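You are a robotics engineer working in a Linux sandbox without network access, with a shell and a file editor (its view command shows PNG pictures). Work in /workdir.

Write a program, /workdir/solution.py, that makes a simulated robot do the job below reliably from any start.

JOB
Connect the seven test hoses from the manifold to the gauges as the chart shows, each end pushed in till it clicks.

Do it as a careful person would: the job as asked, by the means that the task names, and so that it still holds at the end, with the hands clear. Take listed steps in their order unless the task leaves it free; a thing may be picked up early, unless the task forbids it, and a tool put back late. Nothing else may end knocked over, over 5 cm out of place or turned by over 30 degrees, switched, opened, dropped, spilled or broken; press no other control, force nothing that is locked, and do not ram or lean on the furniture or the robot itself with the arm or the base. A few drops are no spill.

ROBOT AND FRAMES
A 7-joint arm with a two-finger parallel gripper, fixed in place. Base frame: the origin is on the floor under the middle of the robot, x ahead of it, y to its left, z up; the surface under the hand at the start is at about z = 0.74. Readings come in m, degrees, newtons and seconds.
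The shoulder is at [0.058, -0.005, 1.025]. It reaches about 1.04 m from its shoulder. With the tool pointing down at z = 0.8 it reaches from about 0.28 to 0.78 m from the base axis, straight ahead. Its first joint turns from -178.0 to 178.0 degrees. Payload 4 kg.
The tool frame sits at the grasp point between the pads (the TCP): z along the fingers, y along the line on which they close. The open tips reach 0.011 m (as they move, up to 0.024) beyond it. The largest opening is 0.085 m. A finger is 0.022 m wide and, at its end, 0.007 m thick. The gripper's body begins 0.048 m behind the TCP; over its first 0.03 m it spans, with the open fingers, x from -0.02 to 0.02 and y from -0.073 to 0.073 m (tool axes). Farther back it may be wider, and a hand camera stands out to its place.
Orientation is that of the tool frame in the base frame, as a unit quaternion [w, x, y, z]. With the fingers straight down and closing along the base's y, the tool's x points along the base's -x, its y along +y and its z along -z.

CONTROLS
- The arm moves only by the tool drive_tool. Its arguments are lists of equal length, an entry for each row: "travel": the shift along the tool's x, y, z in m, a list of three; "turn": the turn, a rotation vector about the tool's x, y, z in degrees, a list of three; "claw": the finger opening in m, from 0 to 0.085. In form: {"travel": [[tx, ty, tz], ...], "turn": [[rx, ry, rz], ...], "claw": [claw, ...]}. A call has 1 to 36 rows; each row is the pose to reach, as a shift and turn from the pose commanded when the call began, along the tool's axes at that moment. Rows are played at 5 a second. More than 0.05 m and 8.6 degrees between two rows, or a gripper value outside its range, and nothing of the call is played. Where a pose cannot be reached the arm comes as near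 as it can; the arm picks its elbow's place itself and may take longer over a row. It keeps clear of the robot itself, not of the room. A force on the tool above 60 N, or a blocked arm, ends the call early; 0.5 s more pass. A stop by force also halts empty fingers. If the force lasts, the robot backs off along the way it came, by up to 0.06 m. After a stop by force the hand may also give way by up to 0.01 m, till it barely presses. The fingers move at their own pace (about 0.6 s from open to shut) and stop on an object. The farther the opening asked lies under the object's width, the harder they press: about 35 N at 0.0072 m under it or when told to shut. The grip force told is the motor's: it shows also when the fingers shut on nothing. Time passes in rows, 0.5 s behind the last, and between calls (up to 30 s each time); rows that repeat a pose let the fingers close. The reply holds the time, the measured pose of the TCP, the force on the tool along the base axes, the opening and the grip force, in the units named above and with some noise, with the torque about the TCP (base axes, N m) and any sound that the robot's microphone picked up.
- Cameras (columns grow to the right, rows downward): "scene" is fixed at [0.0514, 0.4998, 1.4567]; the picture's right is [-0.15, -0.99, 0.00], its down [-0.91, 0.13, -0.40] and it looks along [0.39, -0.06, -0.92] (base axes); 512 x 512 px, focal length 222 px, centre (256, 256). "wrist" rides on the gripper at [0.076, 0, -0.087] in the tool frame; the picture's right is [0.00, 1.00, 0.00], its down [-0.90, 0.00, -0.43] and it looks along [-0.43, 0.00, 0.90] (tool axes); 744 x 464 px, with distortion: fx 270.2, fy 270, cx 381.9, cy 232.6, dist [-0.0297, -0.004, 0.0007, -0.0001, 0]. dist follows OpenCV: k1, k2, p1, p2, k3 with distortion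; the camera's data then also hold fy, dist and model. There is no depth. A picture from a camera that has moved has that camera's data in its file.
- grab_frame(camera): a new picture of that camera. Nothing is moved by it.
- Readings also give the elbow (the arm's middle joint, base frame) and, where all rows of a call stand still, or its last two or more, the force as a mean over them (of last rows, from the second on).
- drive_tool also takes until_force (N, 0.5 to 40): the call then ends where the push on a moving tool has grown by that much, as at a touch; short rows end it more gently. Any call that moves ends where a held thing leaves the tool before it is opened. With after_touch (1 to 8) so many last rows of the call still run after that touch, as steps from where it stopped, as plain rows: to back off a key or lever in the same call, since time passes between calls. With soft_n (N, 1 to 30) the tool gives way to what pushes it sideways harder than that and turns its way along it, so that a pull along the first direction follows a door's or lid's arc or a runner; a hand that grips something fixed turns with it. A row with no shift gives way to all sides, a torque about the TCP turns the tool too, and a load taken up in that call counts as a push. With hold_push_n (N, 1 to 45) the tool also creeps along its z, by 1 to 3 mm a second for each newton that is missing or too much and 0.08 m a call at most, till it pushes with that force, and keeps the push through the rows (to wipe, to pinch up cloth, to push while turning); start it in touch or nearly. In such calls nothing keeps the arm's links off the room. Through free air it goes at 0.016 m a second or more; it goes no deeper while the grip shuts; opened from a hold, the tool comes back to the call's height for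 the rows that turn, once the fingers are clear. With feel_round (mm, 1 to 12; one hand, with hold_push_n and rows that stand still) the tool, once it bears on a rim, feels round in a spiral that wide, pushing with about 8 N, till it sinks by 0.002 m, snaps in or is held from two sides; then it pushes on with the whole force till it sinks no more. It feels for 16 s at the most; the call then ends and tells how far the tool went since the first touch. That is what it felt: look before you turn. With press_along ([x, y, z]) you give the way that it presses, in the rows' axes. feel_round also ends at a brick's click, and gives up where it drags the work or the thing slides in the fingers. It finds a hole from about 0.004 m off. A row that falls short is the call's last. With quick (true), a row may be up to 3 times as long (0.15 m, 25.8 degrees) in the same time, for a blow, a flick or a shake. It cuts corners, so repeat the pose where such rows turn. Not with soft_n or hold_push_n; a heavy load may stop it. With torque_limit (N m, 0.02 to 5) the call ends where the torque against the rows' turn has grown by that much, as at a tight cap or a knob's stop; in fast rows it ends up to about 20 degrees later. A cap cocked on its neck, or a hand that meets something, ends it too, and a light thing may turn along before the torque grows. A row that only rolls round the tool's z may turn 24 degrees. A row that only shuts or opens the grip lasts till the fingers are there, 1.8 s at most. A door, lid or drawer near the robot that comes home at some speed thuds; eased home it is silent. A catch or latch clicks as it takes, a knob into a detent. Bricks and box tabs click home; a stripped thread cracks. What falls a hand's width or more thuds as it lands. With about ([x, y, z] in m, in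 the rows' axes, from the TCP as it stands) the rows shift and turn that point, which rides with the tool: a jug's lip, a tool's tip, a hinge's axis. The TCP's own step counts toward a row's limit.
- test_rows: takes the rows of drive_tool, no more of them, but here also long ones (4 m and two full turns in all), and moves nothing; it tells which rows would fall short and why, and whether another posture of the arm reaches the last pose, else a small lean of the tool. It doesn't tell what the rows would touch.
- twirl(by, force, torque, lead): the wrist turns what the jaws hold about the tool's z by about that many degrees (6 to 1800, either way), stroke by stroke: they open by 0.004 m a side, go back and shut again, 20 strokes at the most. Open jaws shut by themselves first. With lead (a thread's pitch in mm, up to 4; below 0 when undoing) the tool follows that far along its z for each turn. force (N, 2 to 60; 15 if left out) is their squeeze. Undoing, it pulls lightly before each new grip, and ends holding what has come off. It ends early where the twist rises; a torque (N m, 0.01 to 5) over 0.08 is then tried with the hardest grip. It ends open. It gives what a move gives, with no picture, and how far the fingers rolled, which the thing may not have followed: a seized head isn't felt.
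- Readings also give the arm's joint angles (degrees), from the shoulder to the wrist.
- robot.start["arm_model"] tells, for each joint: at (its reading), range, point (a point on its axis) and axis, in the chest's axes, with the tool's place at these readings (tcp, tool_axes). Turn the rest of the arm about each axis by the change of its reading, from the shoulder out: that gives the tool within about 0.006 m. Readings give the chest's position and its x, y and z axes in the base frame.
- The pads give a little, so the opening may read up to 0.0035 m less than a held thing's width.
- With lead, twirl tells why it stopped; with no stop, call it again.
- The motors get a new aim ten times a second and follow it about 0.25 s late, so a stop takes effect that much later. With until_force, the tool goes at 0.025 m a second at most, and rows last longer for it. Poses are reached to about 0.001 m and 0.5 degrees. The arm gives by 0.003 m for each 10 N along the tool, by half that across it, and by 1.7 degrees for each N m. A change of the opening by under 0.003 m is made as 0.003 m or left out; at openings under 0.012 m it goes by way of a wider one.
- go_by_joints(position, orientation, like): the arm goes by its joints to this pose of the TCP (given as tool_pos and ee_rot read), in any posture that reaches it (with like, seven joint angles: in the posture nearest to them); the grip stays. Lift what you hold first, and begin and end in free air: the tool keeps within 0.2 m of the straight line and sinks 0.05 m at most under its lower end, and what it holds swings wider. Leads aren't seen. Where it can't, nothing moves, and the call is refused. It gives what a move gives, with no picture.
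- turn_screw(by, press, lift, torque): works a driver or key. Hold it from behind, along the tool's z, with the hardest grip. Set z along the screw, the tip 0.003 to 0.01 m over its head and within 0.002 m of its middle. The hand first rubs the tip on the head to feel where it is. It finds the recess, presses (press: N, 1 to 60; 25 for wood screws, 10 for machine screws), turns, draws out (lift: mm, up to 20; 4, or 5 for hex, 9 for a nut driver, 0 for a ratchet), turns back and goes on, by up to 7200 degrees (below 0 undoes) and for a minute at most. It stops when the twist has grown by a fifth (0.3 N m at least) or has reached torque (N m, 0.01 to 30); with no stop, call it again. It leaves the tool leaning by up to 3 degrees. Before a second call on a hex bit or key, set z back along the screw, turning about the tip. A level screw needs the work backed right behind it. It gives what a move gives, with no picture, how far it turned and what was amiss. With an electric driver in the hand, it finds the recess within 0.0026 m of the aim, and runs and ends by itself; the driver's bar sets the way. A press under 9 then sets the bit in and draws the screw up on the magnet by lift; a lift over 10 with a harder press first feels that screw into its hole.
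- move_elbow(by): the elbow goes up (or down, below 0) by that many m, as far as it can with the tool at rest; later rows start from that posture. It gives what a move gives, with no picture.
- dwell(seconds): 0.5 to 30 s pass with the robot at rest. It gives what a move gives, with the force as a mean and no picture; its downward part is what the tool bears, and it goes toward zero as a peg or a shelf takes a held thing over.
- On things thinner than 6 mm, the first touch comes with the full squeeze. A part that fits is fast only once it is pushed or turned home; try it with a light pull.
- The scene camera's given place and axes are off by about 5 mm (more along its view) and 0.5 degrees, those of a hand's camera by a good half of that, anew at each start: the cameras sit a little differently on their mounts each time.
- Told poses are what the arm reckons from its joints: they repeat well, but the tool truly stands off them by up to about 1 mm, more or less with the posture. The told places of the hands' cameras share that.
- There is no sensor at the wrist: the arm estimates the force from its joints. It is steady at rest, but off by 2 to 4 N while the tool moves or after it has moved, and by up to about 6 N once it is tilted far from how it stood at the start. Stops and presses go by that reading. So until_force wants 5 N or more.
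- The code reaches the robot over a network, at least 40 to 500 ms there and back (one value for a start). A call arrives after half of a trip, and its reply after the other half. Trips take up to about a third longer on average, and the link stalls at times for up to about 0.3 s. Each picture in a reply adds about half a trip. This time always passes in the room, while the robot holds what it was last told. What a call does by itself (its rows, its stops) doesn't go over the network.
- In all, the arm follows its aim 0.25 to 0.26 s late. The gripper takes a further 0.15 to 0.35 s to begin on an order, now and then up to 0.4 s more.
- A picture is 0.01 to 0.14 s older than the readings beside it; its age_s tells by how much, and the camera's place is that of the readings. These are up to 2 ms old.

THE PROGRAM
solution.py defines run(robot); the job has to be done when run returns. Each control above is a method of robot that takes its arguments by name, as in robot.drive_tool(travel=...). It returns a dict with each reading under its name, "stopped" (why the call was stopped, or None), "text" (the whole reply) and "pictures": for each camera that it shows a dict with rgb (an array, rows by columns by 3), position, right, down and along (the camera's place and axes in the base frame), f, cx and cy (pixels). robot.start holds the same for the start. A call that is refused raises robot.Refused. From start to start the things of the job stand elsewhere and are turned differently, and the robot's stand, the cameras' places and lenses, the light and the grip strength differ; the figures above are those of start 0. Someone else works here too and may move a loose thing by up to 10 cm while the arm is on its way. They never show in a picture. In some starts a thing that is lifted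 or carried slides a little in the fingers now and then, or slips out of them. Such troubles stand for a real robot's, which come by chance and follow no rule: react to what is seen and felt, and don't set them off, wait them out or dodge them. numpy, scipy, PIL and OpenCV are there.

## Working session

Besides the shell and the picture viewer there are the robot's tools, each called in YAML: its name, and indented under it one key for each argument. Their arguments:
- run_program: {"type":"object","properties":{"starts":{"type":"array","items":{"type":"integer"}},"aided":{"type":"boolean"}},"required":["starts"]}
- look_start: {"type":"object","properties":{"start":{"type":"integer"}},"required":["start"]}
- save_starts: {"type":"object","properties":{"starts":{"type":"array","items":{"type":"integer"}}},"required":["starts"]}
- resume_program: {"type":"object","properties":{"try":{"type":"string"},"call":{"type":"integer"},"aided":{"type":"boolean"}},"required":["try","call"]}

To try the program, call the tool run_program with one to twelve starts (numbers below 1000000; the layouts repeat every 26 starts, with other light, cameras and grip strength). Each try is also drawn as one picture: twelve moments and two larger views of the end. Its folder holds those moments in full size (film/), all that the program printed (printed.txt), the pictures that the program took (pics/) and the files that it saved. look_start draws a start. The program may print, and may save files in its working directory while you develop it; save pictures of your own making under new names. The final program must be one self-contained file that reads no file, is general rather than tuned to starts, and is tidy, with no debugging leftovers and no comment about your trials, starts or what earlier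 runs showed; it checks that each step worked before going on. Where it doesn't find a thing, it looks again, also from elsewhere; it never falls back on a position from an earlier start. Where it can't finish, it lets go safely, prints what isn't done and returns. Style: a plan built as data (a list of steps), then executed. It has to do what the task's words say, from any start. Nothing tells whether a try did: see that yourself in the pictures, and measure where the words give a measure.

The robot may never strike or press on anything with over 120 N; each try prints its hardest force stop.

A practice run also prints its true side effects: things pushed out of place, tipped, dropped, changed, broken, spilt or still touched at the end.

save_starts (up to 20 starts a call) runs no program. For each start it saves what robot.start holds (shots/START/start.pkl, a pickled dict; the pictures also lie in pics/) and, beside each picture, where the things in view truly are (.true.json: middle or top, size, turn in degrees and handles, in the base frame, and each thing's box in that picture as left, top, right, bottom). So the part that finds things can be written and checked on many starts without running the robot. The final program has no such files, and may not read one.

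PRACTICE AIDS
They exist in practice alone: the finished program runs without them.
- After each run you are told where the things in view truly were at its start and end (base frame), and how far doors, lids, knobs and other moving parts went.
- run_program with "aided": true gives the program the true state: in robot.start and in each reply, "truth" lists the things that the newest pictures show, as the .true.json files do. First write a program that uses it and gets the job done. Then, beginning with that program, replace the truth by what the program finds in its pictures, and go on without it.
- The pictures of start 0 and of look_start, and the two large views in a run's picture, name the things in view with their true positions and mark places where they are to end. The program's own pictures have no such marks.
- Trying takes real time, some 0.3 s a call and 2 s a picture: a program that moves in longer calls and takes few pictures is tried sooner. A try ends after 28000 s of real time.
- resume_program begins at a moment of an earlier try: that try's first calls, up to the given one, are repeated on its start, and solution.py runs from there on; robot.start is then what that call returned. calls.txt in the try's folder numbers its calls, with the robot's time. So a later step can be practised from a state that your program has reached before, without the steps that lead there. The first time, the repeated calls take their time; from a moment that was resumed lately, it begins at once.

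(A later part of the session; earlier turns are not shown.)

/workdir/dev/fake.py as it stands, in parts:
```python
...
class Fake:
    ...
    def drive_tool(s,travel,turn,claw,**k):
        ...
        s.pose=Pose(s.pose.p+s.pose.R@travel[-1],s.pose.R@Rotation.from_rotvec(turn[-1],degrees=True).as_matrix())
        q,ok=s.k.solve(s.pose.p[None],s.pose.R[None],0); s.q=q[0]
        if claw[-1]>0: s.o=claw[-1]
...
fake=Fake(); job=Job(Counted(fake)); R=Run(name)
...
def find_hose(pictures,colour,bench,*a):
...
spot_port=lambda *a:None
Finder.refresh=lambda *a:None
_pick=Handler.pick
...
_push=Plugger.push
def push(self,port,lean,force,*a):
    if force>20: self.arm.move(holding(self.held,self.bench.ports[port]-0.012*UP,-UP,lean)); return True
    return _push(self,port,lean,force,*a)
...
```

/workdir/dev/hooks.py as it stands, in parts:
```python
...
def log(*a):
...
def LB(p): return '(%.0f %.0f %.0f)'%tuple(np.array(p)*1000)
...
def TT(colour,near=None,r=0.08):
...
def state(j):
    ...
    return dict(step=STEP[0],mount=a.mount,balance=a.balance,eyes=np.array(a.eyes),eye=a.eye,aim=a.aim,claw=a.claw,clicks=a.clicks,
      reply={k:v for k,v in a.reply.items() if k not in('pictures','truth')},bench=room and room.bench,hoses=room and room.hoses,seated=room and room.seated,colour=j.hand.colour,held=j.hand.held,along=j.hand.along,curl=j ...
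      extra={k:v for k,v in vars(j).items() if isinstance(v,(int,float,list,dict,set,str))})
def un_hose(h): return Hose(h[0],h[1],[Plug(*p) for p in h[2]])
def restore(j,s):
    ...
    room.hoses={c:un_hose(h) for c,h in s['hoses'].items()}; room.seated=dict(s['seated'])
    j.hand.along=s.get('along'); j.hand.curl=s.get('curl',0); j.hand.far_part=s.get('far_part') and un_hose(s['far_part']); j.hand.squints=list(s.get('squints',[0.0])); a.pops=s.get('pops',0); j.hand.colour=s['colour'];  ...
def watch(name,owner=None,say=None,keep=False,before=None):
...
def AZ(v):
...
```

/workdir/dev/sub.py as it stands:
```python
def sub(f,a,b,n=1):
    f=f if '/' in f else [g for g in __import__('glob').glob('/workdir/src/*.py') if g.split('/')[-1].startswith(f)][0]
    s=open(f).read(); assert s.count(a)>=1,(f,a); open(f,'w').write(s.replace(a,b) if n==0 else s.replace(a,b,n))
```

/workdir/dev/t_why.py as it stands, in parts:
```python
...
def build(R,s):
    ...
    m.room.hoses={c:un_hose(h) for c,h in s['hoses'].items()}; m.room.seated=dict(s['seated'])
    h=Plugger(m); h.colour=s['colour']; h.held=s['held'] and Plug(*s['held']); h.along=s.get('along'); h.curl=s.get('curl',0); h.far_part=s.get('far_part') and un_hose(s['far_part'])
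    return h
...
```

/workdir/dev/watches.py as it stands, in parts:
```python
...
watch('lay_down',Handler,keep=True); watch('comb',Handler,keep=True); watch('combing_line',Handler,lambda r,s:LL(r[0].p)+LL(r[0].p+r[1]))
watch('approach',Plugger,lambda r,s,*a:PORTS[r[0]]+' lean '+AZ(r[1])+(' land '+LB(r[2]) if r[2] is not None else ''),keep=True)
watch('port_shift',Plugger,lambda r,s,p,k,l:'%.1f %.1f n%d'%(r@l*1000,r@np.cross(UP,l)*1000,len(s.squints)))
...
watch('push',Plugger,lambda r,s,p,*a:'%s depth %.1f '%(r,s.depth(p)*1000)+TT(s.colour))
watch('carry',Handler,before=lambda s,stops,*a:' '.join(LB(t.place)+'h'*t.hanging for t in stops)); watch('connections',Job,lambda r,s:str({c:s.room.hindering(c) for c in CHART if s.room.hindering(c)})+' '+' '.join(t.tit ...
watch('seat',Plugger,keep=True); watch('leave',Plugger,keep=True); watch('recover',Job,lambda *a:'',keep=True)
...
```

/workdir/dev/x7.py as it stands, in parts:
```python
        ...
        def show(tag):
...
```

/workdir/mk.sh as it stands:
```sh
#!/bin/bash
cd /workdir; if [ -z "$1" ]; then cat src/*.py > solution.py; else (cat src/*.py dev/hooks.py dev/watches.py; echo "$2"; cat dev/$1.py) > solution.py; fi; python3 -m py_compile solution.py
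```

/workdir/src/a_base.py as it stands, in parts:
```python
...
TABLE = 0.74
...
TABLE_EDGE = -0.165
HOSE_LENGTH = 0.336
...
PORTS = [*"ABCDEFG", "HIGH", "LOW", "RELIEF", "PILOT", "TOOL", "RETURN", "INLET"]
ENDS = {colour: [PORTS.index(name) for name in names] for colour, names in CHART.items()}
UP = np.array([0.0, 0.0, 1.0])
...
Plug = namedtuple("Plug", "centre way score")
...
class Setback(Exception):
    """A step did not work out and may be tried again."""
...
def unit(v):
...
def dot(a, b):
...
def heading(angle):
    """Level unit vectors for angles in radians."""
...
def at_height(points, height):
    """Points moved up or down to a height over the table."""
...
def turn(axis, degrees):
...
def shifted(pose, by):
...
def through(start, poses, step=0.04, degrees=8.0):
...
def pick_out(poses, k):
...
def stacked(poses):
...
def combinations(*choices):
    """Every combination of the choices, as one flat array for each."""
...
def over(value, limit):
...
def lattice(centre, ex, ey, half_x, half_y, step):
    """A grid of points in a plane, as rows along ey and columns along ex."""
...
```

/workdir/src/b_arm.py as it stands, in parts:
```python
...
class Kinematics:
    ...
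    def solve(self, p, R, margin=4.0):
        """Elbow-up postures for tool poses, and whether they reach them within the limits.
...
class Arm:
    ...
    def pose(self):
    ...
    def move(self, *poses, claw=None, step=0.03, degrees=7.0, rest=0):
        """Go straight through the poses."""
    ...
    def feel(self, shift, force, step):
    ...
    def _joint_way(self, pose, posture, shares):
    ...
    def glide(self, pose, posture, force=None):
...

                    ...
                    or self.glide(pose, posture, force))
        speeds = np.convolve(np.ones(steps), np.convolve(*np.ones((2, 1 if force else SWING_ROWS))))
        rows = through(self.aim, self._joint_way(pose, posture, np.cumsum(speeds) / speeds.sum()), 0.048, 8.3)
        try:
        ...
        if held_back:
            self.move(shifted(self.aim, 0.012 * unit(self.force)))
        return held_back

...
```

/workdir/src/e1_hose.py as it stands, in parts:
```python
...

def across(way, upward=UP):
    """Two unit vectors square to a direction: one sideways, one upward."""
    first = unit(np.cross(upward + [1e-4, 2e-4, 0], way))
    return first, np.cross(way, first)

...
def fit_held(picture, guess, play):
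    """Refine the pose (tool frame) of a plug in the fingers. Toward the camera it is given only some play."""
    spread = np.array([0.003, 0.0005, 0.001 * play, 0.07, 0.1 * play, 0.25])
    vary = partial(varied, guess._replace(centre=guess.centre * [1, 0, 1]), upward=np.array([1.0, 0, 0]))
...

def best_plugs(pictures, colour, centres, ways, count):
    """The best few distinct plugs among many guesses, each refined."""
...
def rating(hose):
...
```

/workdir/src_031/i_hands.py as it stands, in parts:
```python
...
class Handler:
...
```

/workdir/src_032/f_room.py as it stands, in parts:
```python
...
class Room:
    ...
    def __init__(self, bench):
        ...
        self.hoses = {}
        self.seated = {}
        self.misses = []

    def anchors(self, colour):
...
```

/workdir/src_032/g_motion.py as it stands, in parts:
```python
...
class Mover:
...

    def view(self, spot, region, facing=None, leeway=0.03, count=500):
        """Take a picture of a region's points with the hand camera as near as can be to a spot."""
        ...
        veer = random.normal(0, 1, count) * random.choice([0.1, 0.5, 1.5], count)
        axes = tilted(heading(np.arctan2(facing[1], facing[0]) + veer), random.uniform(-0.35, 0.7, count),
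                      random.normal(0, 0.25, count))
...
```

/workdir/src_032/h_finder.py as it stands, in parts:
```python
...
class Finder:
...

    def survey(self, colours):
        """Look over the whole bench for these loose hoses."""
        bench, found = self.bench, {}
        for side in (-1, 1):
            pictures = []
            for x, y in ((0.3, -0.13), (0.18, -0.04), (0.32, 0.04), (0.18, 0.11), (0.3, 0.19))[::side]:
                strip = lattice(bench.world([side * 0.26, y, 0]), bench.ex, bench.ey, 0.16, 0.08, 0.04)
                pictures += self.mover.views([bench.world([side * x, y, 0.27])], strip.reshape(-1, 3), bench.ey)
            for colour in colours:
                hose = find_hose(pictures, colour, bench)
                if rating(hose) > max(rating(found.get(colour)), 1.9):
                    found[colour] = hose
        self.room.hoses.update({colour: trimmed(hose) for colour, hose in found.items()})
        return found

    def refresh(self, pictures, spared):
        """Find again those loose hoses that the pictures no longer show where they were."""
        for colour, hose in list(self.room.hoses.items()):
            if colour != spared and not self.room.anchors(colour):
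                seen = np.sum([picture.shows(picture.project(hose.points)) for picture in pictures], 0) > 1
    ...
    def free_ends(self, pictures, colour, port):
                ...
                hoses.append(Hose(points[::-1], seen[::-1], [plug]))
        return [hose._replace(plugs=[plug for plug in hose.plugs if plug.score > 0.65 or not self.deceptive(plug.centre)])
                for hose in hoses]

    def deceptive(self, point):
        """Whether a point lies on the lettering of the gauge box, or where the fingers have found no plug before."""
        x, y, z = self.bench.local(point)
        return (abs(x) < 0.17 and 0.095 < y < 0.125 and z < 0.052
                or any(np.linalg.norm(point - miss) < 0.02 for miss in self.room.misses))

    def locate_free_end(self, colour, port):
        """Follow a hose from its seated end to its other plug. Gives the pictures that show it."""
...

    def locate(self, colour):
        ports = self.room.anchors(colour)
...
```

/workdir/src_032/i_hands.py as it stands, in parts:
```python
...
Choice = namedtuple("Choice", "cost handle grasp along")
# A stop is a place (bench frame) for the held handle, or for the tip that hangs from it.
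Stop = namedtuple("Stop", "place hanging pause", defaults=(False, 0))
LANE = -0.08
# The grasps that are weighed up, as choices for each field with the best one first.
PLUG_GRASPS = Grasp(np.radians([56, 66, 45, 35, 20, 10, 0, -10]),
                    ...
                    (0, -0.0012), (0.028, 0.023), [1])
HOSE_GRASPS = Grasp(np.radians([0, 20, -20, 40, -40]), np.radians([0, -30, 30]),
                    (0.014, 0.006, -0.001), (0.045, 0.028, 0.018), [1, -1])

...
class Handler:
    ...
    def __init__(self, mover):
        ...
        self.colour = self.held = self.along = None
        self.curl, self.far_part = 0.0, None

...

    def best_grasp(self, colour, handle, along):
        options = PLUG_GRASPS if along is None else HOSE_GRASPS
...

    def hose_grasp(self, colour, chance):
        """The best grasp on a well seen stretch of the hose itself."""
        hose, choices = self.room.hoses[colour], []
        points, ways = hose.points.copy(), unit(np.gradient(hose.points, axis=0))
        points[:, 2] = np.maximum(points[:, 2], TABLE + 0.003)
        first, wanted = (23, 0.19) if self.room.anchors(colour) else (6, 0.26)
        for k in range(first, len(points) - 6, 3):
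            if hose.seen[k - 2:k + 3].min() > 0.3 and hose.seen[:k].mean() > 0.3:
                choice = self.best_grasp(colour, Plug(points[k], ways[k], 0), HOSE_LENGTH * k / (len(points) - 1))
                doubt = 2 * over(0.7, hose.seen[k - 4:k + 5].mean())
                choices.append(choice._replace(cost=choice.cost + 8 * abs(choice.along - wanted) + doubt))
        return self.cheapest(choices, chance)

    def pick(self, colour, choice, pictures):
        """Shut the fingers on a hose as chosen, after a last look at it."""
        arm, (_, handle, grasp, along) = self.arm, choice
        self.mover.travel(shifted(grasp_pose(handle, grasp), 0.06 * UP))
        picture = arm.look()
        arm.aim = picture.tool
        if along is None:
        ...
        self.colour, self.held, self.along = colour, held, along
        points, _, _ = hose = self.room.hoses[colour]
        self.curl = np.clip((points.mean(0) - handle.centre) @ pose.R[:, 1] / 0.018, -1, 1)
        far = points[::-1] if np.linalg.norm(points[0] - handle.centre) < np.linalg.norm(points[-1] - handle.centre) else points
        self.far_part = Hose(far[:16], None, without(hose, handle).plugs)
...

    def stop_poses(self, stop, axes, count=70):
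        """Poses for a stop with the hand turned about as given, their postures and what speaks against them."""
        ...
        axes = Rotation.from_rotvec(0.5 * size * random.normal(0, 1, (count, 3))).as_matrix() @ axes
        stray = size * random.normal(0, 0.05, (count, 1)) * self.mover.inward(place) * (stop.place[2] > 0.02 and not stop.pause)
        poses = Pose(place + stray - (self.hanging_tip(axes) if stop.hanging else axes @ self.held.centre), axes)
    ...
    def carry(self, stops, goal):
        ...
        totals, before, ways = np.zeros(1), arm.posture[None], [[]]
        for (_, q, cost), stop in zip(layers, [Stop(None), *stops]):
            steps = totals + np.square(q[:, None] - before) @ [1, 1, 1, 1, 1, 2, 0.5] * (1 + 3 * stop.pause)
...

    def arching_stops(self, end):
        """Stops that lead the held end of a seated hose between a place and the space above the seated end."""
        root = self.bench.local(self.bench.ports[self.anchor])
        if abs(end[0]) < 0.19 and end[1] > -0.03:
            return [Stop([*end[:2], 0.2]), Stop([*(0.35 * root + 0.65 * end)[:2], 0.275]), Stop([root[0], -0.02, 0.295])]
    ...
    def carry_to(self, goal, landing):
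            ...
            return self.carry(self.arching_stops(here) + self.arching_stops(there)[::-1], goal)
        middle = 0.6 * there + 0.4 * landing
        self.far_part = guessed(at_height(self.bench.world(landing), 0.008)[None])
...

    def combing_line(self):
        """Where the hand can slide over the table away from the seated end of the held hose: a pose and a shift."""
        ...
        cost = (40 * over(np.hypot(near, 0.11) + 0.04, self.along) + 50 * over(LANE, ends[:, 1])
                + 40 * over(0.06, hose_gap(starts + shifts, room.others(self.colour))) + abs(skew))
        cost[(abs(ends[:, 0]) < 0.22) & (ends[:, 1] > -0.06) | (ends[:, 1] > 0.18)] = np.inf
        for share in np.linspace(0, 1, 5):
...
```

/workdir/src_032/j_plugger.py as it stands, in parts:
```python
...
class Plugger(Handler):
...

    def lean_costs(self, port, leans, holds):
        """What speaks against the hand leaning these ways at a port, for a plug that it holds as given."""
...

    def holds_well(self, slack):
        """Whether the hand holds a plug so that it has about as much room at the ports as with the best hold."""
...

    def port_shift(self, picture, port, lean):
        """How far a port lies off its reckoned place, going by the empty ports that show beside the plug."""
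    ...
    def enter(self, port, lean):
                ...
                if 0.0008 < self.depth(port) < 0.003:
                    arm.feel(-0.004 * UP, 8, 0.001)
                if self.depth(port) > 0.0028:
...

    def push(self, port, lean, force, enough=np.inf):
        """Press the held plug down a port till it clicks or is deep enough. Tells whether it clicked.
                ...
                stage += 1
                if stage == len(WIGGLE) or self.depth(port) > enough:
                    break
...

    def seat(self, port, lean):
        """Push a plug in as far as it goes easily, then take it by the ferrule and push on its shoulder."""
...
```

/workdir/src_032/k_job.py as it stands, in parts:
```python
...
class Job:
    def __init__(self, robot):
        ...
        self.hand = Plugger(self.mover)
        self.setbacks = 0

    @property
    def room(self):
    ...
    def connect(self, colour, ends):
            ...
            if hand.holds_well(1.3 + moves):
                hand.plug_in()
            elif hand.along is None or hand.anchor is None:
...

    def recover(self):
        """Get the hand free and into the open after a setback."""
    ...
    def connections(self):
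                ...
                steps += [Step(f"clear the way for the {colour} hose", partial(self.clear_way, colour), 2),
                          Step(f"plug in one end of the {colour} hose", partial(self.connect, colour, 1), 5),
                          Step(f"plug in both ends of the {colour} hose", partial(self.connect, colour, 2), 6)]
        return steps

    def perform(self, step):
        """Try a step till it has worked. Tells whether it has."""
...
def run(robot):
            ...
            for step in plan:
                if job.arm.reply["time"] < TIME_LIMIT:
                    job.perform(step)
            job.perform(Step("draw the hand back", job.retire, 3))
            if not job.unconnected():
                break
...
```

```bash
cd /workdir && cat > /tmp/e2.py <<'E'
exec(open('dev/sub.py').read())
sub('b','''        speeds = np.convolve(np.ones(steps)''','''        start, speeds = self.aim, np.convolve(np.ones(steps)''')
sub('b','''rows = through(self.aim, self._joint_way(pose, posture, np.cumsum''','''rows = through(start, self._joint_way(pose, posture, np.cumsum''')
sub('b','''0.012 * unit(self.force)))''','''0.015 * unit(start.p - self.aim.p)))''')

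# hands
sub('i','''# A stop is a place (bench frame) for the held handle, or for the tip that hangs from it.
Stop = namedtuple("Stop", "place hanging pause", defaults=(False, 0))
LANE = -0.08
''','''# A stop is a place (bench frame) for the held handle, or for the tip that hangs from it. A firm one is met exactly.
Stop = namedtuple("Stop", "place hanging firm", defaults=(False, False))
LANE = -0.08
LEASH = 0.215
SNAG = 12
''')
sub('i','''HOSE_GRASPS = Grasp(np.radians([0, 20, -20, 40, -40]), np.radians([0, -30, 30]),
                    (0.014, 0.006, -0.001), (0.045, 0.028, 0.018), [1, -1])''','''HOSE_GRASPS = Grasp(np.radians([0, 20, -20, 40, -40, 55, -55]), np.radians([0, -30, 30]),
                    (0.014, 0.006, -0.001, -0.0037), (0.045, 0.028, 0.018), [1, -1])''')
sub('i','''    def best_grasp(self, colour, handle, along):''','''    def taking_costs(self, plugs):
        """What would speak against taking plugs that come to rest about as given."""
        hoses = self.room.others(self.colour)
        costs = [np.min([extra + self.grasp_costs(grasp_pose(plugs._replace(way=plugs.way @ turn(UP, veer)),
                                                             SQUARE._replace(tilt=np.radians(tilt))), SQUARE.claw, hoses)
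                         for tilt, extra in ((56, 0), (45, 0.2), (35, 1.2))], 0) for veer in (-30, 0, 30)]
        return np.minimum(costs, 4).mean(0)

    def best_grasp(self, colour, handle, along):''')
s=open('src/i_hands.py').read()
a=s.index('    def hose_grasp('); b=s.index('    def pick(')
s=s[:a]+'''    def hose_grasp(self, colour, chance):
        """The best grasp on a well seen stretch of the hose itself; at a slant to it where there is no other."""
        hose, choices = self.room.hoses[colour], []
        points, ways = hose.points.copy(), np.gradient(hose.points, axis=0)
        lying = points[:, 2] < TABLE + 0.012
        points[lying, 2], ways[lying, 2] = TABLE + 0.003, 0
        first, wanted = (23, 0.19) if self.room.anchors(colour) else (6, 0.26)
        for slant in (0, 30, -30, 55, -55):
            for k in range(first, len(points) - 6, 3):
                if hose.seen[k - 2:k + 3].min() > 0.3 and hose.seen[:k].mean() > 0.3:
                    handle = Plug(points[k], turn(UP, slant) @ unit(ways[k]), 0)
                    choice = self.best_grasp(colour, handle, HOSE_LENGTH * k / (len(points) - 1))
                    doubt = 2 * over(0.7, hose.seen[k - 4:k + 5].mean()) + abs(slant) / 30
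                    choices.append(choice._replace(cost=choice.cost + 8 * abs(choice.along - wanted) + doubt))
            if slant <= 0 and self.cheapest(choices, 0).cost < 7:
                break
        return self.cheapest(choices, chance)

'''+s[b:]
a=s.index('        far = points[::-1] if'); b=s.index('    def stop_poses(')
s=s[:a]+'''        nearest = np.linalg.norm(points - handle.centre + 0.025 * handle.way, axis=1).argmin()
        self.far_end = points[0 if nearest > len(points) / 2 else -1]

    def spot_costs(self, spots):
        """What speaks against a free plug coming to rest at spots on the bench."""
        x, y, _ = np.moveaxis(self.bench.local(spots), -1, 0)
        cost = (np.minimum(250 * over(TABLE_EDGE + 0.025, y), 10) + ((abs(x) < 0.19) & (y > -0.045)) * (1.5 + 2 * (y > 0.15))
                + 40 * over(0.04, hose_gap(spots, self.room.others(self.colour)))
                + 30 * over(abs(np.linalg.norm(spots[..., :2], axis=-1) - 0.52), 0.2))
        for port in self.room.seated:
            cost += 60 * over(0.045, np.linalg.norm((spots - self.bench.ports[port])[..., :2], axis=-1))
        return cost

    def sprung(self, port, bends, ways, farther=0.0, veer=0.0):
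        """Where a hose that bends one way out of a port draws its free plug, when that is left another way from it."""
        radius = 0.18 + 0.022 * dot(bends, ways)[..., None] + farther
        return at_height(self.bench.ports[port], 0.014) + radius * unit(ways + 0.15 * bends + veer * np.cross(UP, ways))

    def way_costs(self, port, bends, ways):
        """What speaks against leaving a free plug these ways from the port of its hose's other end."""
        root = at_height(self.bench.ports[port], 0.008)
        cost = np.mean([self.spot_costs(self.sprung(port, bends, ways, farther, veer))
                        for farther in (-0.035, 0, 0.035) for veer in (-0.3, -0.1, 0.1, 0.3)], 0)
        lines = root + np.linspace(0.02, 0.18, 20)[:, None] * ways[:, None]
        for hose in self.room.others(self.colour):
            cost += 0.7 * (hose_gap(lines, [guessed(at_height(hose.points, 0.008))]).min(1) < 0.006)
        x, y, _ = self.bench.local(root + LEASH * ways).T
        barred = (abs(x) < 0.21) & (y > -0.065) | (y < TABLE_EDGE + 0.04) | (y > 0.17)
        return cost + 0.3 * (1 - dot(bends, ways)) + np.where(barred, np.inf, 0)

    def leashed_places(self):
        """Poses in which the held plug of a seated hose could be laid down, and what speaks against them."""
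        radius, bearing, skew = combinations([0.2, 0.24], np.radians(np.arange(0, 360, 6)), np.radians([-25, 0, 25]))
        centres = at_height(self.bench.ports[self.anchor], 0.0075) + radius[:, None] * heading(bearing)
        cost = self.way_costs(self.anchor, self.room.bends[self.anchor], heading(bearing)) + self.spot_costs(centres)
        return Plug(centres, heading(bearing + skew), 1), cost + 2 * abs(skew)

    def side_places(self, aside):
        """Poses in which the held handle could be laid down beside the fixtures, and what speaks against them."""
        side, x, y, bearing = combinations([-1, 1], np.arange(0.21, 0.45, 0.03), np.arange(-0.09, 0.23, 0.03),
                                           np.radians(np.arange(0, 360, 15)))
        plugs = Plug(at_height(self.bench.world(np.c_[side * x, y, y]), 0.0075), heading(bearing), 1)
        lines = plugs.centre[:, None] + np.linspace(0.02, -0.7 * self.tail(), 12)[:, None] * plugs.way[:, None]
        x, y, _ = np.moveaxis(self.bench.local(lines), -1, 0)
        cost = (50 * over(0.04, hose_gap(lines, self.room.others(self.colour))).mean(1) + 40 * over(-0.02, y[:, 4:]).max(1)
                + 20 * over(np.linalg.norm(lines[:, -1, :2], axis=1), 0.68) + aside * 15 * over(0.06, y).mean(1))
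        cost[((abs(x) < 0.2) & (y > -0.05) | (abs(x) > 0.46) | (y < -0.11) | (y > 0.24)).any(1)] = np.inf
        return plugs, cost

    def resting_place(self, aside, chance):
        """Where the held handle can be laid flat and taken well again."""
        arm, reach = self.arm, self.mover.reach
        plugs, cost = self.side_places(aside) if self.anchor is None else self.leashed_places()
        laying = holding(self.held, tip_of(plugs) + 0.012 * UP, plugs.way, UP)
        cost += 2 * np.linalg.norm(plugs.centre - arm.pose.p, axis=1) + chance * self.random.random(len(cost))
        cost[(reach(laying) > 0.71) | (abs(reach(grasp_pose(plugs, SQUARE)) - 0.485) > 0.225)] = np.inf
        best = np.argsort(cost)[:600]
        cost = cost[best] + self.grasp_costs(pick_out(laying, best), 0.024, self.room.others(self.colour))
        best, cost = best[np.argsort(cost)[:150]], np.sort(cost)[:150]
        cost += (0.5 if aside else 1.5) * self.taking_costs(Plug(plugs.centre[best], plugs.way[best], 1))
        if not np.isfinite(cost.min()):
            raise Setback("there is no place to lay a hose down")
        return Plug(plugs.centre[best[cost.argmin()]], plugs.way[best[cost.argmin()]], 1)

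    def hanging_tip(self, axes):
        """Where the far tip of a lifted hose hangs, from the TCP. Its curl sets it off to one side."""
        centre, way = axes @ self.held.centre, axes @ self.held.way
        if self.along is not None:
            return centre - self.tail() * UP
        under = unit(axes[..., 2] - way * dot(axes[..., 2], way)[:, None])
        off = unit((unit((under - way) * [1, 1, 0]) + 0.7 * self.curl * axes[..., 1]) * [1, 1, 0])
        far = 0.062 + 0.03 * np.minimum(np.linalg.norm(way[:, :2], axis=1, keepdims=True), 0.7)
        return centre + far * off - (0.348 + 0.06 * way[:, 2:]) * UP

    def tail(self):
        """How much of a loose hose hangs from the fingers when they lift it."""
        return HOSE_LENGTH if self.along is None else 0.02 + max(HOSE_LENGTH - self.along, self.along)

'''+s[b:]
s=s.replace("(stop.place[2] > 0.02 and not stop.pause)","(not stop.firm)")
s=s.replace("self.curl, self.far_part = 0.0, None","self.curl, self.far_end = 0.0, None")
s=s.replace("        points, _, _ = hose = self.room.hoses[colour]\n","        points = self.room.hoses[colour].points\n")
a=s.index('        for (_, q, cost), stop in zip(layers'); b=s.index('    def arching_stops(')
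s=s[:a]+'''        for _, q, cost in layers:
            steps = totals + np.square(q[:, None] - before) @ [1, 1, 1, 1, 1, 2, 0.5]
            totals, before = steps.min(1) + cost, q
            ways = [ways[parent] + [k] for k, parent in enumerate(steps.argmin(1))]
        if not np.isfinite(totals.min()):
            raise Setback("there is no way to carry a hose")
        snags = []
        for (poses, q, _), k in zip(layers, ways[totals.argmin()]):
            snags.append(arm.glide(pick_out(poses, k), q[k], None if self.anchor is None else SNAG))
            if arm.opening < 0.001:
                raise Setback("a hose slipped out of the fingers")
            if sum(snags) > 2 or snags[-1] and len(snags) == len(layers):
                raise Setback("a hose is caught on something")

    def place_of(self, pose):
        return self.bench.local(in_base(self.held, pose).centre)

    def landing_stops(self, landing):
        """Stops that lift the hose till it hangs, lead it around the fixtures and set its far tip on a spot."""
        def within(point, radius, front):
            x, y, z = self.bench.local(point)
            return np.array([np.clip(x, -0.38, 0.38), max(y - 1.15 * over(np.linalg.norm(point[:2]), radius), front), z])

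        x, y, z = within(in_base(self.held, self.arm.pose).centre, 0.76, -0.06)
        stops = [Stop([x, y, max(z, 0.5 * self.tail())])]
        x, y, _ = lift_off = within(self.far_end, 0.68, LANE)
        corners = [[np.sign(x) * max(abs(x), 0.25) if y > -0.05 else x, y], landing[:2]]
        if corners[0][0] * landing[0] < 0.21 * abs(corners[0][0]):
            corners[1:1] = [[np.clip(u, -0.24, 0.24), LANE] for u, v in corners if v > -0.05]
        path = [lift_off[:2]]
        for corner in corners:
            legs = int(np.ceil(np.linalg.norm(corner - path[-1]) / 0.22 - 0.1))
            path += list(np.linspace(path[-1], corner, legs + 1)[1:])
        stops += [Stop([x, y, -0.03], True)] + [Stop([*point, 0.035], True) for point in path[:-1]]
        return stops + [Stop([*landing[:2], height], True, True) for height in (0.025, -0.02)]

'''+s[b:]
s=s.replace("if abs(end[0]) < 0.19 and end[1] > -0.03:","if abs(end[0]) < 0.205 and end[1] > 0.02:")
a=s.index('        middle = 0.6 * there'); b=s.index('    def combing_line(')
s=s[:a]+'''        stops, middle = self.landing_stops(landing), 0.6 * there + 0.4 * landing
        self.far_end = at_height(self.bench.world(landing), 0.008)
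        self.carry(stops + [Stop([*middle[:2], 0.4 * self.tail() + 0.6 * there[2]])], goal)

    def lay_down(self, aside=False, chance=0):
        """Lay the held hose down so that it can be taken well, perhaps aside for later."""
        arm, room = self.arm, self.room
        arm.feel(0.035 * UP, 2 * SNAG, 0.005)
        plug = self.resting_place(aside, chance)
        self.carry_to(holding(self.held, tip_of(plug) + 0.03 * UP, plug.way, UP),
                      self.bench.local(plug.centre - 0.7 * self.tail() * plug.way))
        arm.feel(-0.03 * UP, 6, 0.005)
        room.hoses[self.colour] = (guessed(np.linspace(self.far_end, plug.centre, 40)) if self.anchor is None
                                   else trailing(room.ferrule(self.anchor), plug.centre))
        self.let_go(0.024)
        arm.move(shifted(arm.aim, 0.06 * UP))

'''+s[b:]
s=s.replace('''room.others(self.colour))) + abs(skew))''','''room.others(self.colour))) + abs(skew)
                - 0.5 * heading(bearing + skew) @ room.bends[self.anchor])''')
open('src/i_hands.py','w').write(s)
sub('f','''        self.seated = {}
''','''        self.seated = {}
        self.bends = {}
''')
E
python3 /tmp/e2.py; grep -n "far_part" -r src dev/*.py | cut -c1-120
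```

```text
dev/hooks.py:60:      reply={k:v for k,v in a.reply.items() if k not in('pictures','truth')},bench=room and room.bench,h
dev/hooks.py:67:    j.hand.along=s.get('along'); j.hand.curl=s.get('curl',0); j.hand.far_part=s.get('far_part') and un_h
dev/t_why.py:8:    h=Plugger(m); h.colour=s['colour']; h.held=s['held'] and Plug(*s['held']); h.along=s.get('along'); h.
```

```bash
cd /workdir && cat > /tmp/e3.py <<'E'
exec(open('dev/sub.py').read())
sub('i',"abs(end[0]) < 0.205 and end[1] > 0.02:","abs(end[0]) < 0.205 and end[1] > -0.03:")
s=open('src/j_plugger.py').read()
a=s.index('    def lean_costs('); b=s.index('    def holds_well(')
s=s[:a]+'''    def crowding(self, poses):
        """How near the hand comes at tool poses to the room and to the limits of the arm."""
        solid, fingers, body = self.room.gaps(poses, 0.02, self.room.others(self.colour))
        return (self.mover.postures(poses)[1] + 600 * over(0.004, solid) + 200 * over(0.005, fingers)
                + 70 * over(0.02, body))

    def drawn_back(self, pose, shift):
        """A pose moved by as much of a shift as reach and room allow."""
        poses = stacked([shifted(pose, share * shift) for share in np.linspace(0, 1, 7)])
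        cost = self.crowding(poses) + 2000 * over(0.001, self.room.gaps(poses, 0.022, [])[0])
        return pick_out(poses, np.r_[0, np.cumsum(cost[1:] - np.clip(cost[0], 0, 3) - 2)].argmin())

    def lean_costs(self, port, leans, holds):
        """What speaks against the hand leaning these ways at a port, for a plug that it holds as given."""
        room, top, hoses = self.room, self.bench.ports[port], self.room.others(self.colour)
        at_port = [self.crowding(holding(held, top - depth * UP, -UP, leans))
                   for held, depth in ((holds, 0.007), (holds, -0.05), (pushing_grip(), 0.012))]
        before = self.crowding(holding(holds, top + 0.012 * UP + 0.05 * leans, -UP, leans))
        sight = top + 0.02 * UP + np.linspace(0.03, 0.12, 10)[:, None, None] * (leans + 0.3 * UP)
        hidden = over(0.008, np.minimum(room.solid_gap(sight), hose_gap(sight, hoses))).max(0)
        return np.max(at_port, 0) + 0.3 * np.minimum(before, 4) + 200 * hidden

    def lean_toward(self, port, other):
        """The best lean at one port of a hose whose other end is seated."""
        ports, leans = self.bench.ports, self.leans
        cost = self.lean_costs(port, leans, self.held) + 1.5 * over(leans @ unit(ports[other] - ports[port]), 0)
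        if cost.min() > 15:
            raise Setback(f"the hand has no room at port {PORTS[port]}")
        return leans[cost.argmin()]

'''+s[b:]
a=s.index('    def spot_costs('); b=s.index('    def port_shift(')
s=s[:a]+'''    def first_port(self):
        """For a loose hose: the port for the held plug, the lean there, and where the far end is left (bench frame)."""
        bench, options = self.bench, []
        lean, bearing = combinations(np.arange(len(self.leans)), np.radians(np.arange(0, 360, 5)))
        leans, ways = self.leans[lean], heading(bearing)
        bends = self.curl * np.cross(leans, UP)
        for port in ENDS[self.colour]:
            cost = self.lean_costs(port, self.leans, self.held)
            if cost.min() > 15:
                raise Setback(f"the hand has no room at port {PORTS[port]}")
            spots = bench.local(bench.ports[port] + LEASH * ways)
            cost = (cost[lean] - cost.min() + self.way_costs(port, bends, ways) + 2 * over(dot(leans, ways), -0.3)
                    + np.linalg.norm(spots - self.place_of(self.arm.pose), axis=1) + (port >= 7) * 0.2 * (4 - abs(port - 10)))
            best = np.argsort(cost)[:60]
            aside = np.cross(UP, ways[best])
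            pointing = unit(unit(ways[best] + 0.8 * np.clip(2 * dot(leans[best], aside), -1, 1)[:, None] * aside) - 0.35 * UP)
            cost = cost[best] + 0.7 * self.taking_costs(Plug(self.sprung(port, bends[best], ways[best]), pointing, 1))
            options.append((cost.min(), port, leans[best[cost.argmin()]], spots[best[cost.argmin()]]))
        return min(options, key=lambda option: option[0])[1:]

'''+s[b:]
s=s.replace("arm.feel(-0.004 * UP, 8, 0.001)","arm.feel(-0.006 * UP, 10, 0.001)")
s=s.replace("def push(self, port, lean, force, enough=np.inf):","def push(self, port, lean, force, enough=np.inf, wiggles=len(WIGGLE)):")
s=s.replace("if stage == len(WIGGLE) or","if stage == wiggles or")
a=s.index('    def seat(')
s=s[:a]+'''    def take_ferrule(self, port, lean, depth):
        """Shut the open fingers on the ferrule of a plug that stands in a port. Tells whether it is there."""
        self.held = pushing_grip()
        self.arm.move(holding(self.held, self.bench.ports[port] - depth * UP, -UP, lean), step=0.01)
        self.arm.move(claw=0, rest=1)
        return 0.006 < self.arm.opening < 0.016

    def seat(self, port, lean, force):
        """Push a plug in as far as it goes easily, then take it by the ferrule and push on its shoulder."""
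        if self.push(port, lean, 11, 0.0055):
            return
        depth = min(self.depth(port), 0.007)
        if depth < 0.0045:
            raise Setback(f"the plug sticks at the mouth of port {PORTS[port]}")
        for more in (0, 2):
            self.arm.move(claw=0.022, rest=1)
            if not self.take_ferrule(port, lean, depth):
                raise Setback(f"the plug did not stay in port {PORTS[port]}")
            if self.push(port, lean, force + more):
                return
        raise Setback(f"the plug did not click in port {PORTS[port]}")

    def way_out(self, pose, lean):
        """The poses by which the open hand gets clear of a plug: back from its hose, then up over the arches."""
        back = self.drawn_back(pose, 0.09 * lean + 0.03 * UP)
        return back, self.drawn_back(back, 0.09 * UP)

    def leave(self, lean):
        """Let go of a seated plug. Where a hose lies over the fingers, they are drawn farther back."""
        arm, (back, above) = self.arm, self.way_out(self.arm.aim, lean)
        self.let_go(0.022)
        arm.move(back)
        if arm.feel(above.p - back.p, SNAG, 0.01):
            arm.move(back, *self.way_out(back, lean))
        arm.move(claw=READY)

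    def plug_in(self, force):
        room, bench, anchor = self.room, self.bench, self.anchor
        if anchor is None:
            port, lean, landing = self.first_port()
        else:
            port = sum(ENDS[self.colour]) - anchor
            lean, landing = self.lean_toward(port, anchor), None
        before = self.drawn_back(holding(self.held, bench.ports[port] + 0.012 * UP, -UP, lean), 0.06 * lean)
        self.carry_to(shifted(before, 0.03 * UP), landing)
        self.arm.move(before)
        self.enter(port, lean)
        self.seat(port, lean, force)
        room.seated[port], room.bends[port], room.misses = self.colour, self.curl * np.cross(lean, UP), []
        room.hoses[self.colour] = (trailing(room.ferrule(port), at_height(bench.world(landing), 0.008)) if anchor is None
                                   else arch(room.ferrule(anchor), room.ferrule(port)))
        self.leave(lean)

    def press_again(self, port, wiggles):
        """Come back to a seated plug that its hose may have drawn up a little, and press it home."""
        arm, self.colour, self.held = self.arm, self.room.seated[port], pushing_grip()
        try:
            lean = self.lean_toward(port, sum(ENDS[self.colour]) - port)
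            pose = holding(self.held, self.bench.ports[port] - 0.008 * UP, -UP, lean)
            back, above = self.way_out(pose, lean)
            self.mover.travel(above)
            arm.move(back, claw=0.022)
            try:
                if arm.feel(pose.p - back.p, SNAG, 0.01) or not self.take_ferrule(port, lean, 0.008):
                    arm.pops += 1
                    raise Setback(f"the fingers found no plug in port {PORTS[port]}")
                self.push(port, lean, 16 if wiggles == 1 else 22, wiggles=wiggles)
            finally:
                self.leave(lean)
        finally:
            self.colour = self.held = None


'''
open('src/j_plugger.py','w').write(s)
sub('e1',"0.001 * play, 0.07, 0.1 * play","0.001 * play, 0.07 * play, 0.1 * play")
E
python3 /tmp/e3.py; sed -n 1,12p dev/t_fit.py
```

```text
exec(open('/workdir/dev/common.py').read())
rows=[]
for d in sorted(glob.glob('/workdir/runs/%s_start*'%sys.argv[1])):
    R=Run(os.path.basename(d)); M=R.of('move'); F=R.of('fit_held'); E=R.of('enter')
    for st in [e for e in R.of('state') if e['at']=='enter']:
        c=st['call']; f=[e for e in F if e['call']>c][:1]
        if not f or f[0]['call']>c+3: continue
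        f=f[0]; col=st['state']['colour']
        def T(call):
            e=[e for e in M if e['call']==call]
            if not e: return None
            P=Pose(*e[0]['pose']); t=[t for t in e[0]['truth'] if t[0]==col+' hose plug' and np.linalg.norm(np.array(t[1])-P.p)<0.05]
```

```bash
cd /workdir && cat > /tmp/e4.py <<'E'
exec(open('dev/sub.py').read())
sub('j','''                if arm.feel(pose.p - back.p, SNAG, 0.01) or not self.take_ferrule(port, lean, 0.008):
                    arm.pops += 1
                    raise Setback(f"the fingers found no plug in port {PORTS[port]}")
                self.push(port, lean, 16 if wiggles == 1 else 22, wiggles=wiggles)
''','''                if arm.feel(pose.p - back.p, SNAG, 0.01):
                    raise Setback(f"the fingers met something before port {PORTS[port]}")
                if not self.take_ferrule(port, lean, 0.008) and arm.opening < 0.006:
                    del self.room.seated[port]
                    raise Setback(f"the fingers found no plug in port {PORTS[port]}")
                self.push(port, lean, force, wiggles=wiggles)
''')
sub('j','def press_again(self, port, wiggles):','def press_again(self, port, force, wiggles):')
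sub('g','def view(self, spot, region, facing=None, leeway=0.03, count=500):','def view(self, spot, region, facing=None, tilt=0.175, leeway=0.03, count=500):')
sub('g','random.uniform(-0.35, 0.7, count),','tilt + random.uniform(-0.525, 0.525, count),')
sub('e1','''

def across(''','''SEATED_CUES = {"hex end": 0.3, "collar": 0.2, "collar ends": 0.15, "ferrule end": 0.1, "collar sides": 0.1,
               "hex outline": 0.1, "tinted ferrule": -0.08, "hex blots": -0.07, "tinted hex": -0.04}


def across(''')
sub('e1','''def best_plugs(''','''def plug_rises(pictures, plugs):
    """How far upright plugs, given with their colours, stand over their places, and how well they show there.

    What all plugs in a picture have in common is put down to the camera.
    """
    step, count = 0.00025, 53
    beside, rise, roll = combinations([-0.001, 0, 0.001], (np.arange(count) - 16) * step, [0, 0.35, 0.7])
    total, weight = np.zeros((len(plugs), count - 12)), np.full((len(plugs), 1), 100.0)
    for picture in pictures:
        curves, worths = [], []
        for colour, plug in plugs:
            side = unit(np.cross(UP, plug.centre - picture.position))
            centres = plug.centre + rise[:, None] * UP + beside[:, None] * side
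            score, worth = plug_cues(picture, colour, centres, np.tile(plug.way, (len(rise), 1)), roll, SEATED_CUES, side)
            curves.append(worth.min() * score.reshape(count, -1).max(1))
            worths.append([worth.min()])
        bias = np.sum(curves, 0)[10:23].argmax()
        total, weight = total + np.array(curves)[:, bias:bias + count - 12], weight + worths
    return (total.argmax(1) - 10) * step, (total / weight).max(1)


def best_plugs(''')
s=open('src/h_finder.py').read()
a=s.index('    def survey('); b=s.index('    def refresh(')
s=s[:a]+'''    def survey(self, colours):
        """Look over both sides of the bench for these loose hoses, and farther out while one is in doubt."""
        bench, found = self.bench, {}
        near = ((0.3, -0.13), (0.18, -0.04), (0.32, 0.04), (0.18, 0.11), (0.3, 0.19))
        far = ((0.42, 0.02), (0.44, 0.17), (0.36, 0.29), (0.22, 0.26))
        for side, spots in ((-1, near[::-1]), (1, near), (1, far), (-1, far)):
            wanted = [colour for colour in colours if spots is not far or rating(found.get(colour)) < SURE]
            pictures = []
            for x, y in spots if wanted else []:
                strip = lattice(bench.world([side * (x + 0.26) / 2, y, 0]), bench.ex, bench.ey, 0.16, 0.08, 0.04)
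                pictures += self.mover.views([bench.world([side * x, y, 0.27])], strip.reshape(-1, 3), bench.ey)
            for colour in wanted:
                hose = find_hose(pictures, colour, bench)
                if rating(hose) > rating(found.get(colour)) and (rating(hose) > 1.9 or hose.plugs[0].score > 0.62):
                    found[colour] = hose
        self.room.hoses.update({colour: trimmed(hose) for colour, hose in found.items()})
        return found

'''+s[b:]
a=s.index('    def deceptive('); b=s.index('    def locate_free_end(')
s=s[:a]+'''    def deceptive(self, point):
        """Whether a plug at a point would be on the fixtures, in the air, or where the fingers have found none before."""
        return (self.bench.surface(point) > TABLE or point[2] > TABLE + 0.035
                or any(np.linalg.norm(point - miss) < 0.02 for miss in self.room.misses))

'''+s[b:]
s=s.replace("plug.score > 0.65 or not self.deceptive","plug.score > 0.68 or not self.deceptive")
s=s.replace('''    def locate(self, colour):''','''    def doubtful_plugs(self):
        """The ports whose plugs, seen from the side, stand out or do not show."""
        bench, room = self.bench, self.room
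        plugs = [(colour, room.seated_plug(port)) for port, colour in room.seated.items()]
        region = np.array([plug.centre for _, plug in plugs])
        spots = bench.world([[side * x, y, 0.19] for side in (-1, 1)
                             for x, y in ((0.08, -0.15), (0.19, -0.11), (0.26, 0.01))[::side]])
        pictures = [self.mover.view(spot, region, spot - region.mean(0), -0.6) for spot in spots]
        rises, scores = plug_rises([*filter(None, pictures)], plugs)
        return [port for port, rise, score in zip(room.seated, rises, scores) if rise > 0.0018 or score < 0.2]

    def locate(self, colour):''')
open('src/h_finder.py','w').write(s)

sub('k','hand.plug_in()','hand.plug_in(22 + min(self.setbacks, 3))')
sub('k','''    def recover(self):''','''    def finish(self, colour):
        """Seat the second end of a hose, then make sure of the first, at which the hose has pulled meanwhile."""
        self.connect(colour, 2)
        self.hand.press_again(self.room.anchors(colour)[0], 16, 1)

    def check_plugs(self):
        """Press home those plugs that do not seem to be all the way in."""
        if self.doubtful is None:
            self.doubtful = self.finder.doubtful_plugs() if self.room.seated else []
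        for port in list(self.doubtful):
            if port in self.room.seated:
                self.hand.press_again(port, 22, len(WIGGLE))
            self.doubtful.remove(port)

    def recover(self):''')
sub('k','partial(self.connect, colour, 1), 5)','partial(self.connect, colour, 1), 6)')
sub('k','partial(self.connect, colour, 2), 6)]','partial(self.finish, colour), 8)]')
sub('k','''        return steps

''','''        self.doubtful = None
        return steps + [Step("check the plugs", self.check_plugs, 3), Step("draw the hand back", self.retire, 3)]

''')
sub('k','''        self.setbacks = 0
''','''        self.setbacks = 0
        self.doubtful = None
''')
sub('k','''            job.perform(Step("draw the hand back", job.retire, 3))
''','')
sub('k','''                if job.arm.reply["time"] < TIME_LIMIT:''','''                if job.arm.reply["time"] < TIME_LIMIT or step is plan[-1]:''')
sub('dev/hooks.py','far_part=j.hand.far_part','far_end=j.hand.far_end,bends=room and room.bends')
sub('dev/hooks.py',"j.hand.far_part=s.get('far_part') and un_hose(s['far_part'])","j.hand.far_end=s['far_end'] if 'far_end' in s else s.get('far_part') and s['far_part'][0][0]; room.bends=dict(s.get('bends') or {p:np.zeros(3) for p in room.seated})")
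sub('dev/t_why.py',"h.far_part=s.get('far_part') and un_hose(s['far_part'])","h.far_end=s['far_end'] if 'far_end' in s else s.get('far_part') and s['far_part'][0][0]; m.room.bends=dict(s.get('bends') or {p:np.zeros(3) for p in m.room.seated})")
sub('dev/watches.py',"watch('approach',Plugger,lambda r,s,*a:PORTS[r[0]]+' lean '+AZ(r[1])+(' land '+LB(r[2]) if r[2] is not None else ''),keep=True)",
"watch('first_port',Plugger,lambda r,s,*a:PORTS[r[0]]+' lean '+AZ(r[1])+' land '+LB(r[2]),keep=True); watch('lean_toward',Plugger,lambda r,s,p,o:PORTS[p]+' lean '+AZ(r),keep=True)\nwatch('press_again',Plugger,lambda r,s,p,*a:PORTS[p]+' '+TT(s.room.seated[p],s.bench.ports[p],0.03),keep=True,before=lambda s,p,*a:PORTS[p]+' '+TT(s.room.seated[p],s.bench.ports[p],0.03))\nwatch('plug_rises',say=lambda r,P,pl:'%d pics '%len(P)+' '.join('%.1f/%.2f'%(a*1000,b) for a,b in zip(*r))); watch('doubtful_plugs',Finder,lambda r,s:str([PORTS[p] for p in s.room.seated])+str([PORTS[p] for p in r]),keep=True)\nwatch('glide',Arm)")
sub('dev/watches.py',"for t in r[::3]))","for t in r[:-2:3]))")
sub('dev/fake.py',"def push(self,port,lean,force,*a):\n    if force>20:","def push(self,port,lean,force,*a,**k):\n    if force>15:")
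sub('dev/fake.py',"        q,ok=s.k.solve(s.pose.p[None],s.pose.R[None],0); s.q=q[0]","        assert len(travel)<=36; T=np.vstack([[0,0,0],travel]); W=Rotation.from_rotvec(np.vstack([[0,0,0],turn]),degrees=True); assert np.linalg.norm(np.diff(T,axis=0),axis=1).max()<0.05 and np.degrees((W[:-1].inv()*W[1:]).magnitude()).max()<8.6\n        if 'until_force' in k: s.t+=max(0,np.linalg.norm(np.diff(T,axis=0),axis=1).sum()/0.025-0.2*len(travel))\n        q,ok=s.k.solve(s.pose.p[None],s.pose.R[None],0); s.q=q[0]")
sub('dev/fake.py',"Finder.refresh=","plug_rises=lambda P,pl:(np.array([0.003*(k%5==0) for k in range(len(pl))]),np.ones(len(pl))*(log('PICS',len(P)) or 1))\nFinder.refresh=")
E
python3 /tmp/e4.py; export OMP_NUM_THREADS=1 OPENBLAS_NUM_THREADS=1; (time python3 dev/fake.py 015_start2) 2>&1 | tail -5 & (python3 dev/fake.py 015_start15 2>&1 | tail -5); wait; grep -vE "PIC |^[0-9]+ (drive|go_by|dwell)" /tmp/fake015_start2/log.txt | cut -c1-200 | head -70
```

```text
seated 14 t 1652.4 calls 654

real	0m29.921s
user	0m29.294s
sys	0m0.323s
seated 14 t 1743.3 calls 681
< 2 connections 0.0s {'red': ['orange'], 'blue': ['orange']} white black yellow orange red green blue
===== 2 t=1 clear the way for the white hose
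===== 2 t=1 plug in one end of the white hose
< 6 locate 0.1s white 2 pics r3.32 (217.9 -124.4 7.9) az161 el4 s0.65 | (230.5 -86.7 7.2) az162 el-3 s0.66 
< 6 plug_grasp 0.1s cost 0.4 (230.5 -86.7 7.5) az162 el0 s0.66 tilt 45 roll 0 depth 0.0 claw 28 flip 1
< 11 pick 0.0s o 0.0176 curl -1.0 [-6. -0. 21.] pitch 45.0 yaw -0.0 0.66 
< 11 holds_well 0.1s True
< 11 first_port 0.8s E lean -150 land (252 -56 42)
> 11 carry (231 -60 168) (241 -80 -30)h (241 -80 35)h (252 -56 25)h (252 -56 -20)h (97 -41 200)
< 21 port_shift 0.0s 0.0 0.0 n1
< 24 enter 0.0s depth 6.0 [-6. -0. 21.] pitch 45.0 yaw -0.0 0.70 
< 27 push 0.0s False depth 10.0 
===== 35 t=73 plug in both ends of the white hose
< 39 free_ends 0.0s 1.45 sn1.00 (276.6 -63.0 8.0) az-15 el0 s0.80
< 39 locate 0.1s white 2 pics r2.80 (276.6 -63.0 8.0) az-15 el0 s0.80 
< 39 plug_grasp 0.1s cost 1.0 (276.6 -63.0 7.5) az-15 el0 s0.80 tilt 35 roll 0 depth 0.0 claw 28 flip 1
< 44 pick 0.0s o 0.0176 curl 0.0 [-6. -0. 21.] pitch 55.0 yaw -0.0 0.80 
< 44 holds_well 0.1s True
< 44 lean_toward 0.0s INLET lean -30
> 44 carry (230 -80 160) (138 -63 260) (45 -20 295) (137 65 275) (187 100 200)
< 53 port_shift 0.0s 0.0 0.0 n1
< 56 enter 0.0s depth 6.0 [-6. -0. 21.] pitch 55.0 yaw -0.0 0.70 
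< 59 push 0.0s False depth 10.0 
> 67 press_again E 
< 67 lean_toward 0.0s E lean -170
< 78 press_again 0.2s E 
===== 78 t=192 clear the way for the black hose
===== 78 t=192 plug in one end of the black hose
< 84 locate 0.2s black 2 pics r3.32 (224.0 81.0 6.2) az162 el1 s0.69 | (247.3 113.8 6.5) az126 el4 s0.63 
< 84 plug_grasp 0.2s cost 0.1 (224.0 81.0 7.5) az162 el0 s0.69 tilt 56 roll 0 depth 0.0 claw 23 flip 1
< 89 pick 0.0s o 0.0176 curl -0.6 [-6. -0. 21.] pitch 34.0 yaw -0.0 0.69 
< 89 holds_well 0.2s True
< 89 first_port 1.0s G lean 10 land (-52 -107 42)
> 89 carry (224 81 168) (260 93 -30)h (260 93 35)h (240 -80 35)h (94 -93 35)h (-52 -107 25)h (-52 -107 -20)h (96 -36 200)
< 101 port_shift 0.0s 0.0 0.0 n1
< 104 enter 0.0s depth 6.0 [-6. -0. 21.] pitch 34.0 yaw -0.0 0.70 
< 107 push 0.0s False depth 10.0 
===== 115 t=277 plug in both ends of the black hose
< 120 free_ends 0.0s 1.45 sn1.00 (-73.3 -119.2 8.0) az-150 el0 s0.80
< 120 locate 0.2s black 2 pics r2.80 (-73.3 -119.2 8.0) az-150 el0 s0.80 
< 120 plug_grasp 0.1s cost 1.4 (-73.3 -119.2 7.5) az-150 el0 s0.80 tilt 35 roll 0 depth 0.0 claw 28 flip 1
< 125 pick 0.0s o 0.0176 curl -0.0 [-6. -0. 21.] pitch 55.0 yaw -0.0 0.80 
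< 125 holds_well 0.1s True
< 125 lean_toward 0.1s RETURN lean -150
> 125 carry (-32 -119 160) (52 -119 260) (135 -20 295) (72 65 275) (38 100 200)
< 134 port_shift 0.0s 0.0 0.0 n1
< 137 enter 0.0s depth 6.0 [-6. -0. 21.] pitch 55.0 yaw -0.0 0.70 
< 140 push 0.0s False depth 10.0 
> 148 press_again G 
< 148 lean_toward 0.1s G lean -30
< 159 press_again 0.2s G 
===== 159 t=392 clear the way for the yellow hose
===== 159 t=392 plug in one end of the yellow hose
< 163 locate 0.2s yellow 2 pics r3.65 (252.3 190.8 6.6) az164 el-2 s0.83 | (240.9 152.6 6.5) az163 el-1 s0.83 
< 163 plug_grasp 0.2s cost 0.0 (240.9 152.6 7.5) az163 el0 s0.83 tilt 56 roll 0 depth 0.0 claw 28 flip 1
< 168 pick 0.0s o 0.0176 curl 1.0 [-6. -0. 21.] pitch 34.0 yaw 0.0 0.83 
< 168 holds_well 0.2s True
< 168 first_port 0.9s C lean -140 land (131 -124 42)
> 168 carry (241 153 168) (276 184 -30)h (276 184 35)h (258 52 35)h (240 -80 35)h (131 -124 25)h (131 -124 -20)h (-2 -73 200)
< 180 port_shift 0.0s 0.0 0.0 n1
< 183 enter 0.0s depth 6.0 [-6. -0. 21.] pitch 34.0 yaw 0.0 0.70 
< 186 push 0.0s False depth 10.0 
===== 194 t=474 plug in both ends of the yellow hose
< 198 free_ends 0.0s 1.45 sn1.00 (151.1 -138.4 8.0) az-35 el0 s0.80
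< 198 locate 0.2s yellow 2 pics r2.80 (151.1 -138.4 8.0) az-35 el0 s0.80 
< 198 plug_grasp 0.1s cost 1.5 (151.1 -138.4 7.5) az-35 el0 s0.80 tilt 35 roll 0 depth 0.0 claw 28 flip 1
< 203 pick 0.0s o 0.0176 curl -0.0 [-6. -0. 21.] pitch 55.0 yaw 0.0 0.80 
< 203 holds_well 0.1s True
< 203 lean_toward 0.0s TOOL lean -150
> 203 carry (112 -138 160) (33 -138 260) (-45 -20 295) (-20 65 275) (-7 100 200)
```

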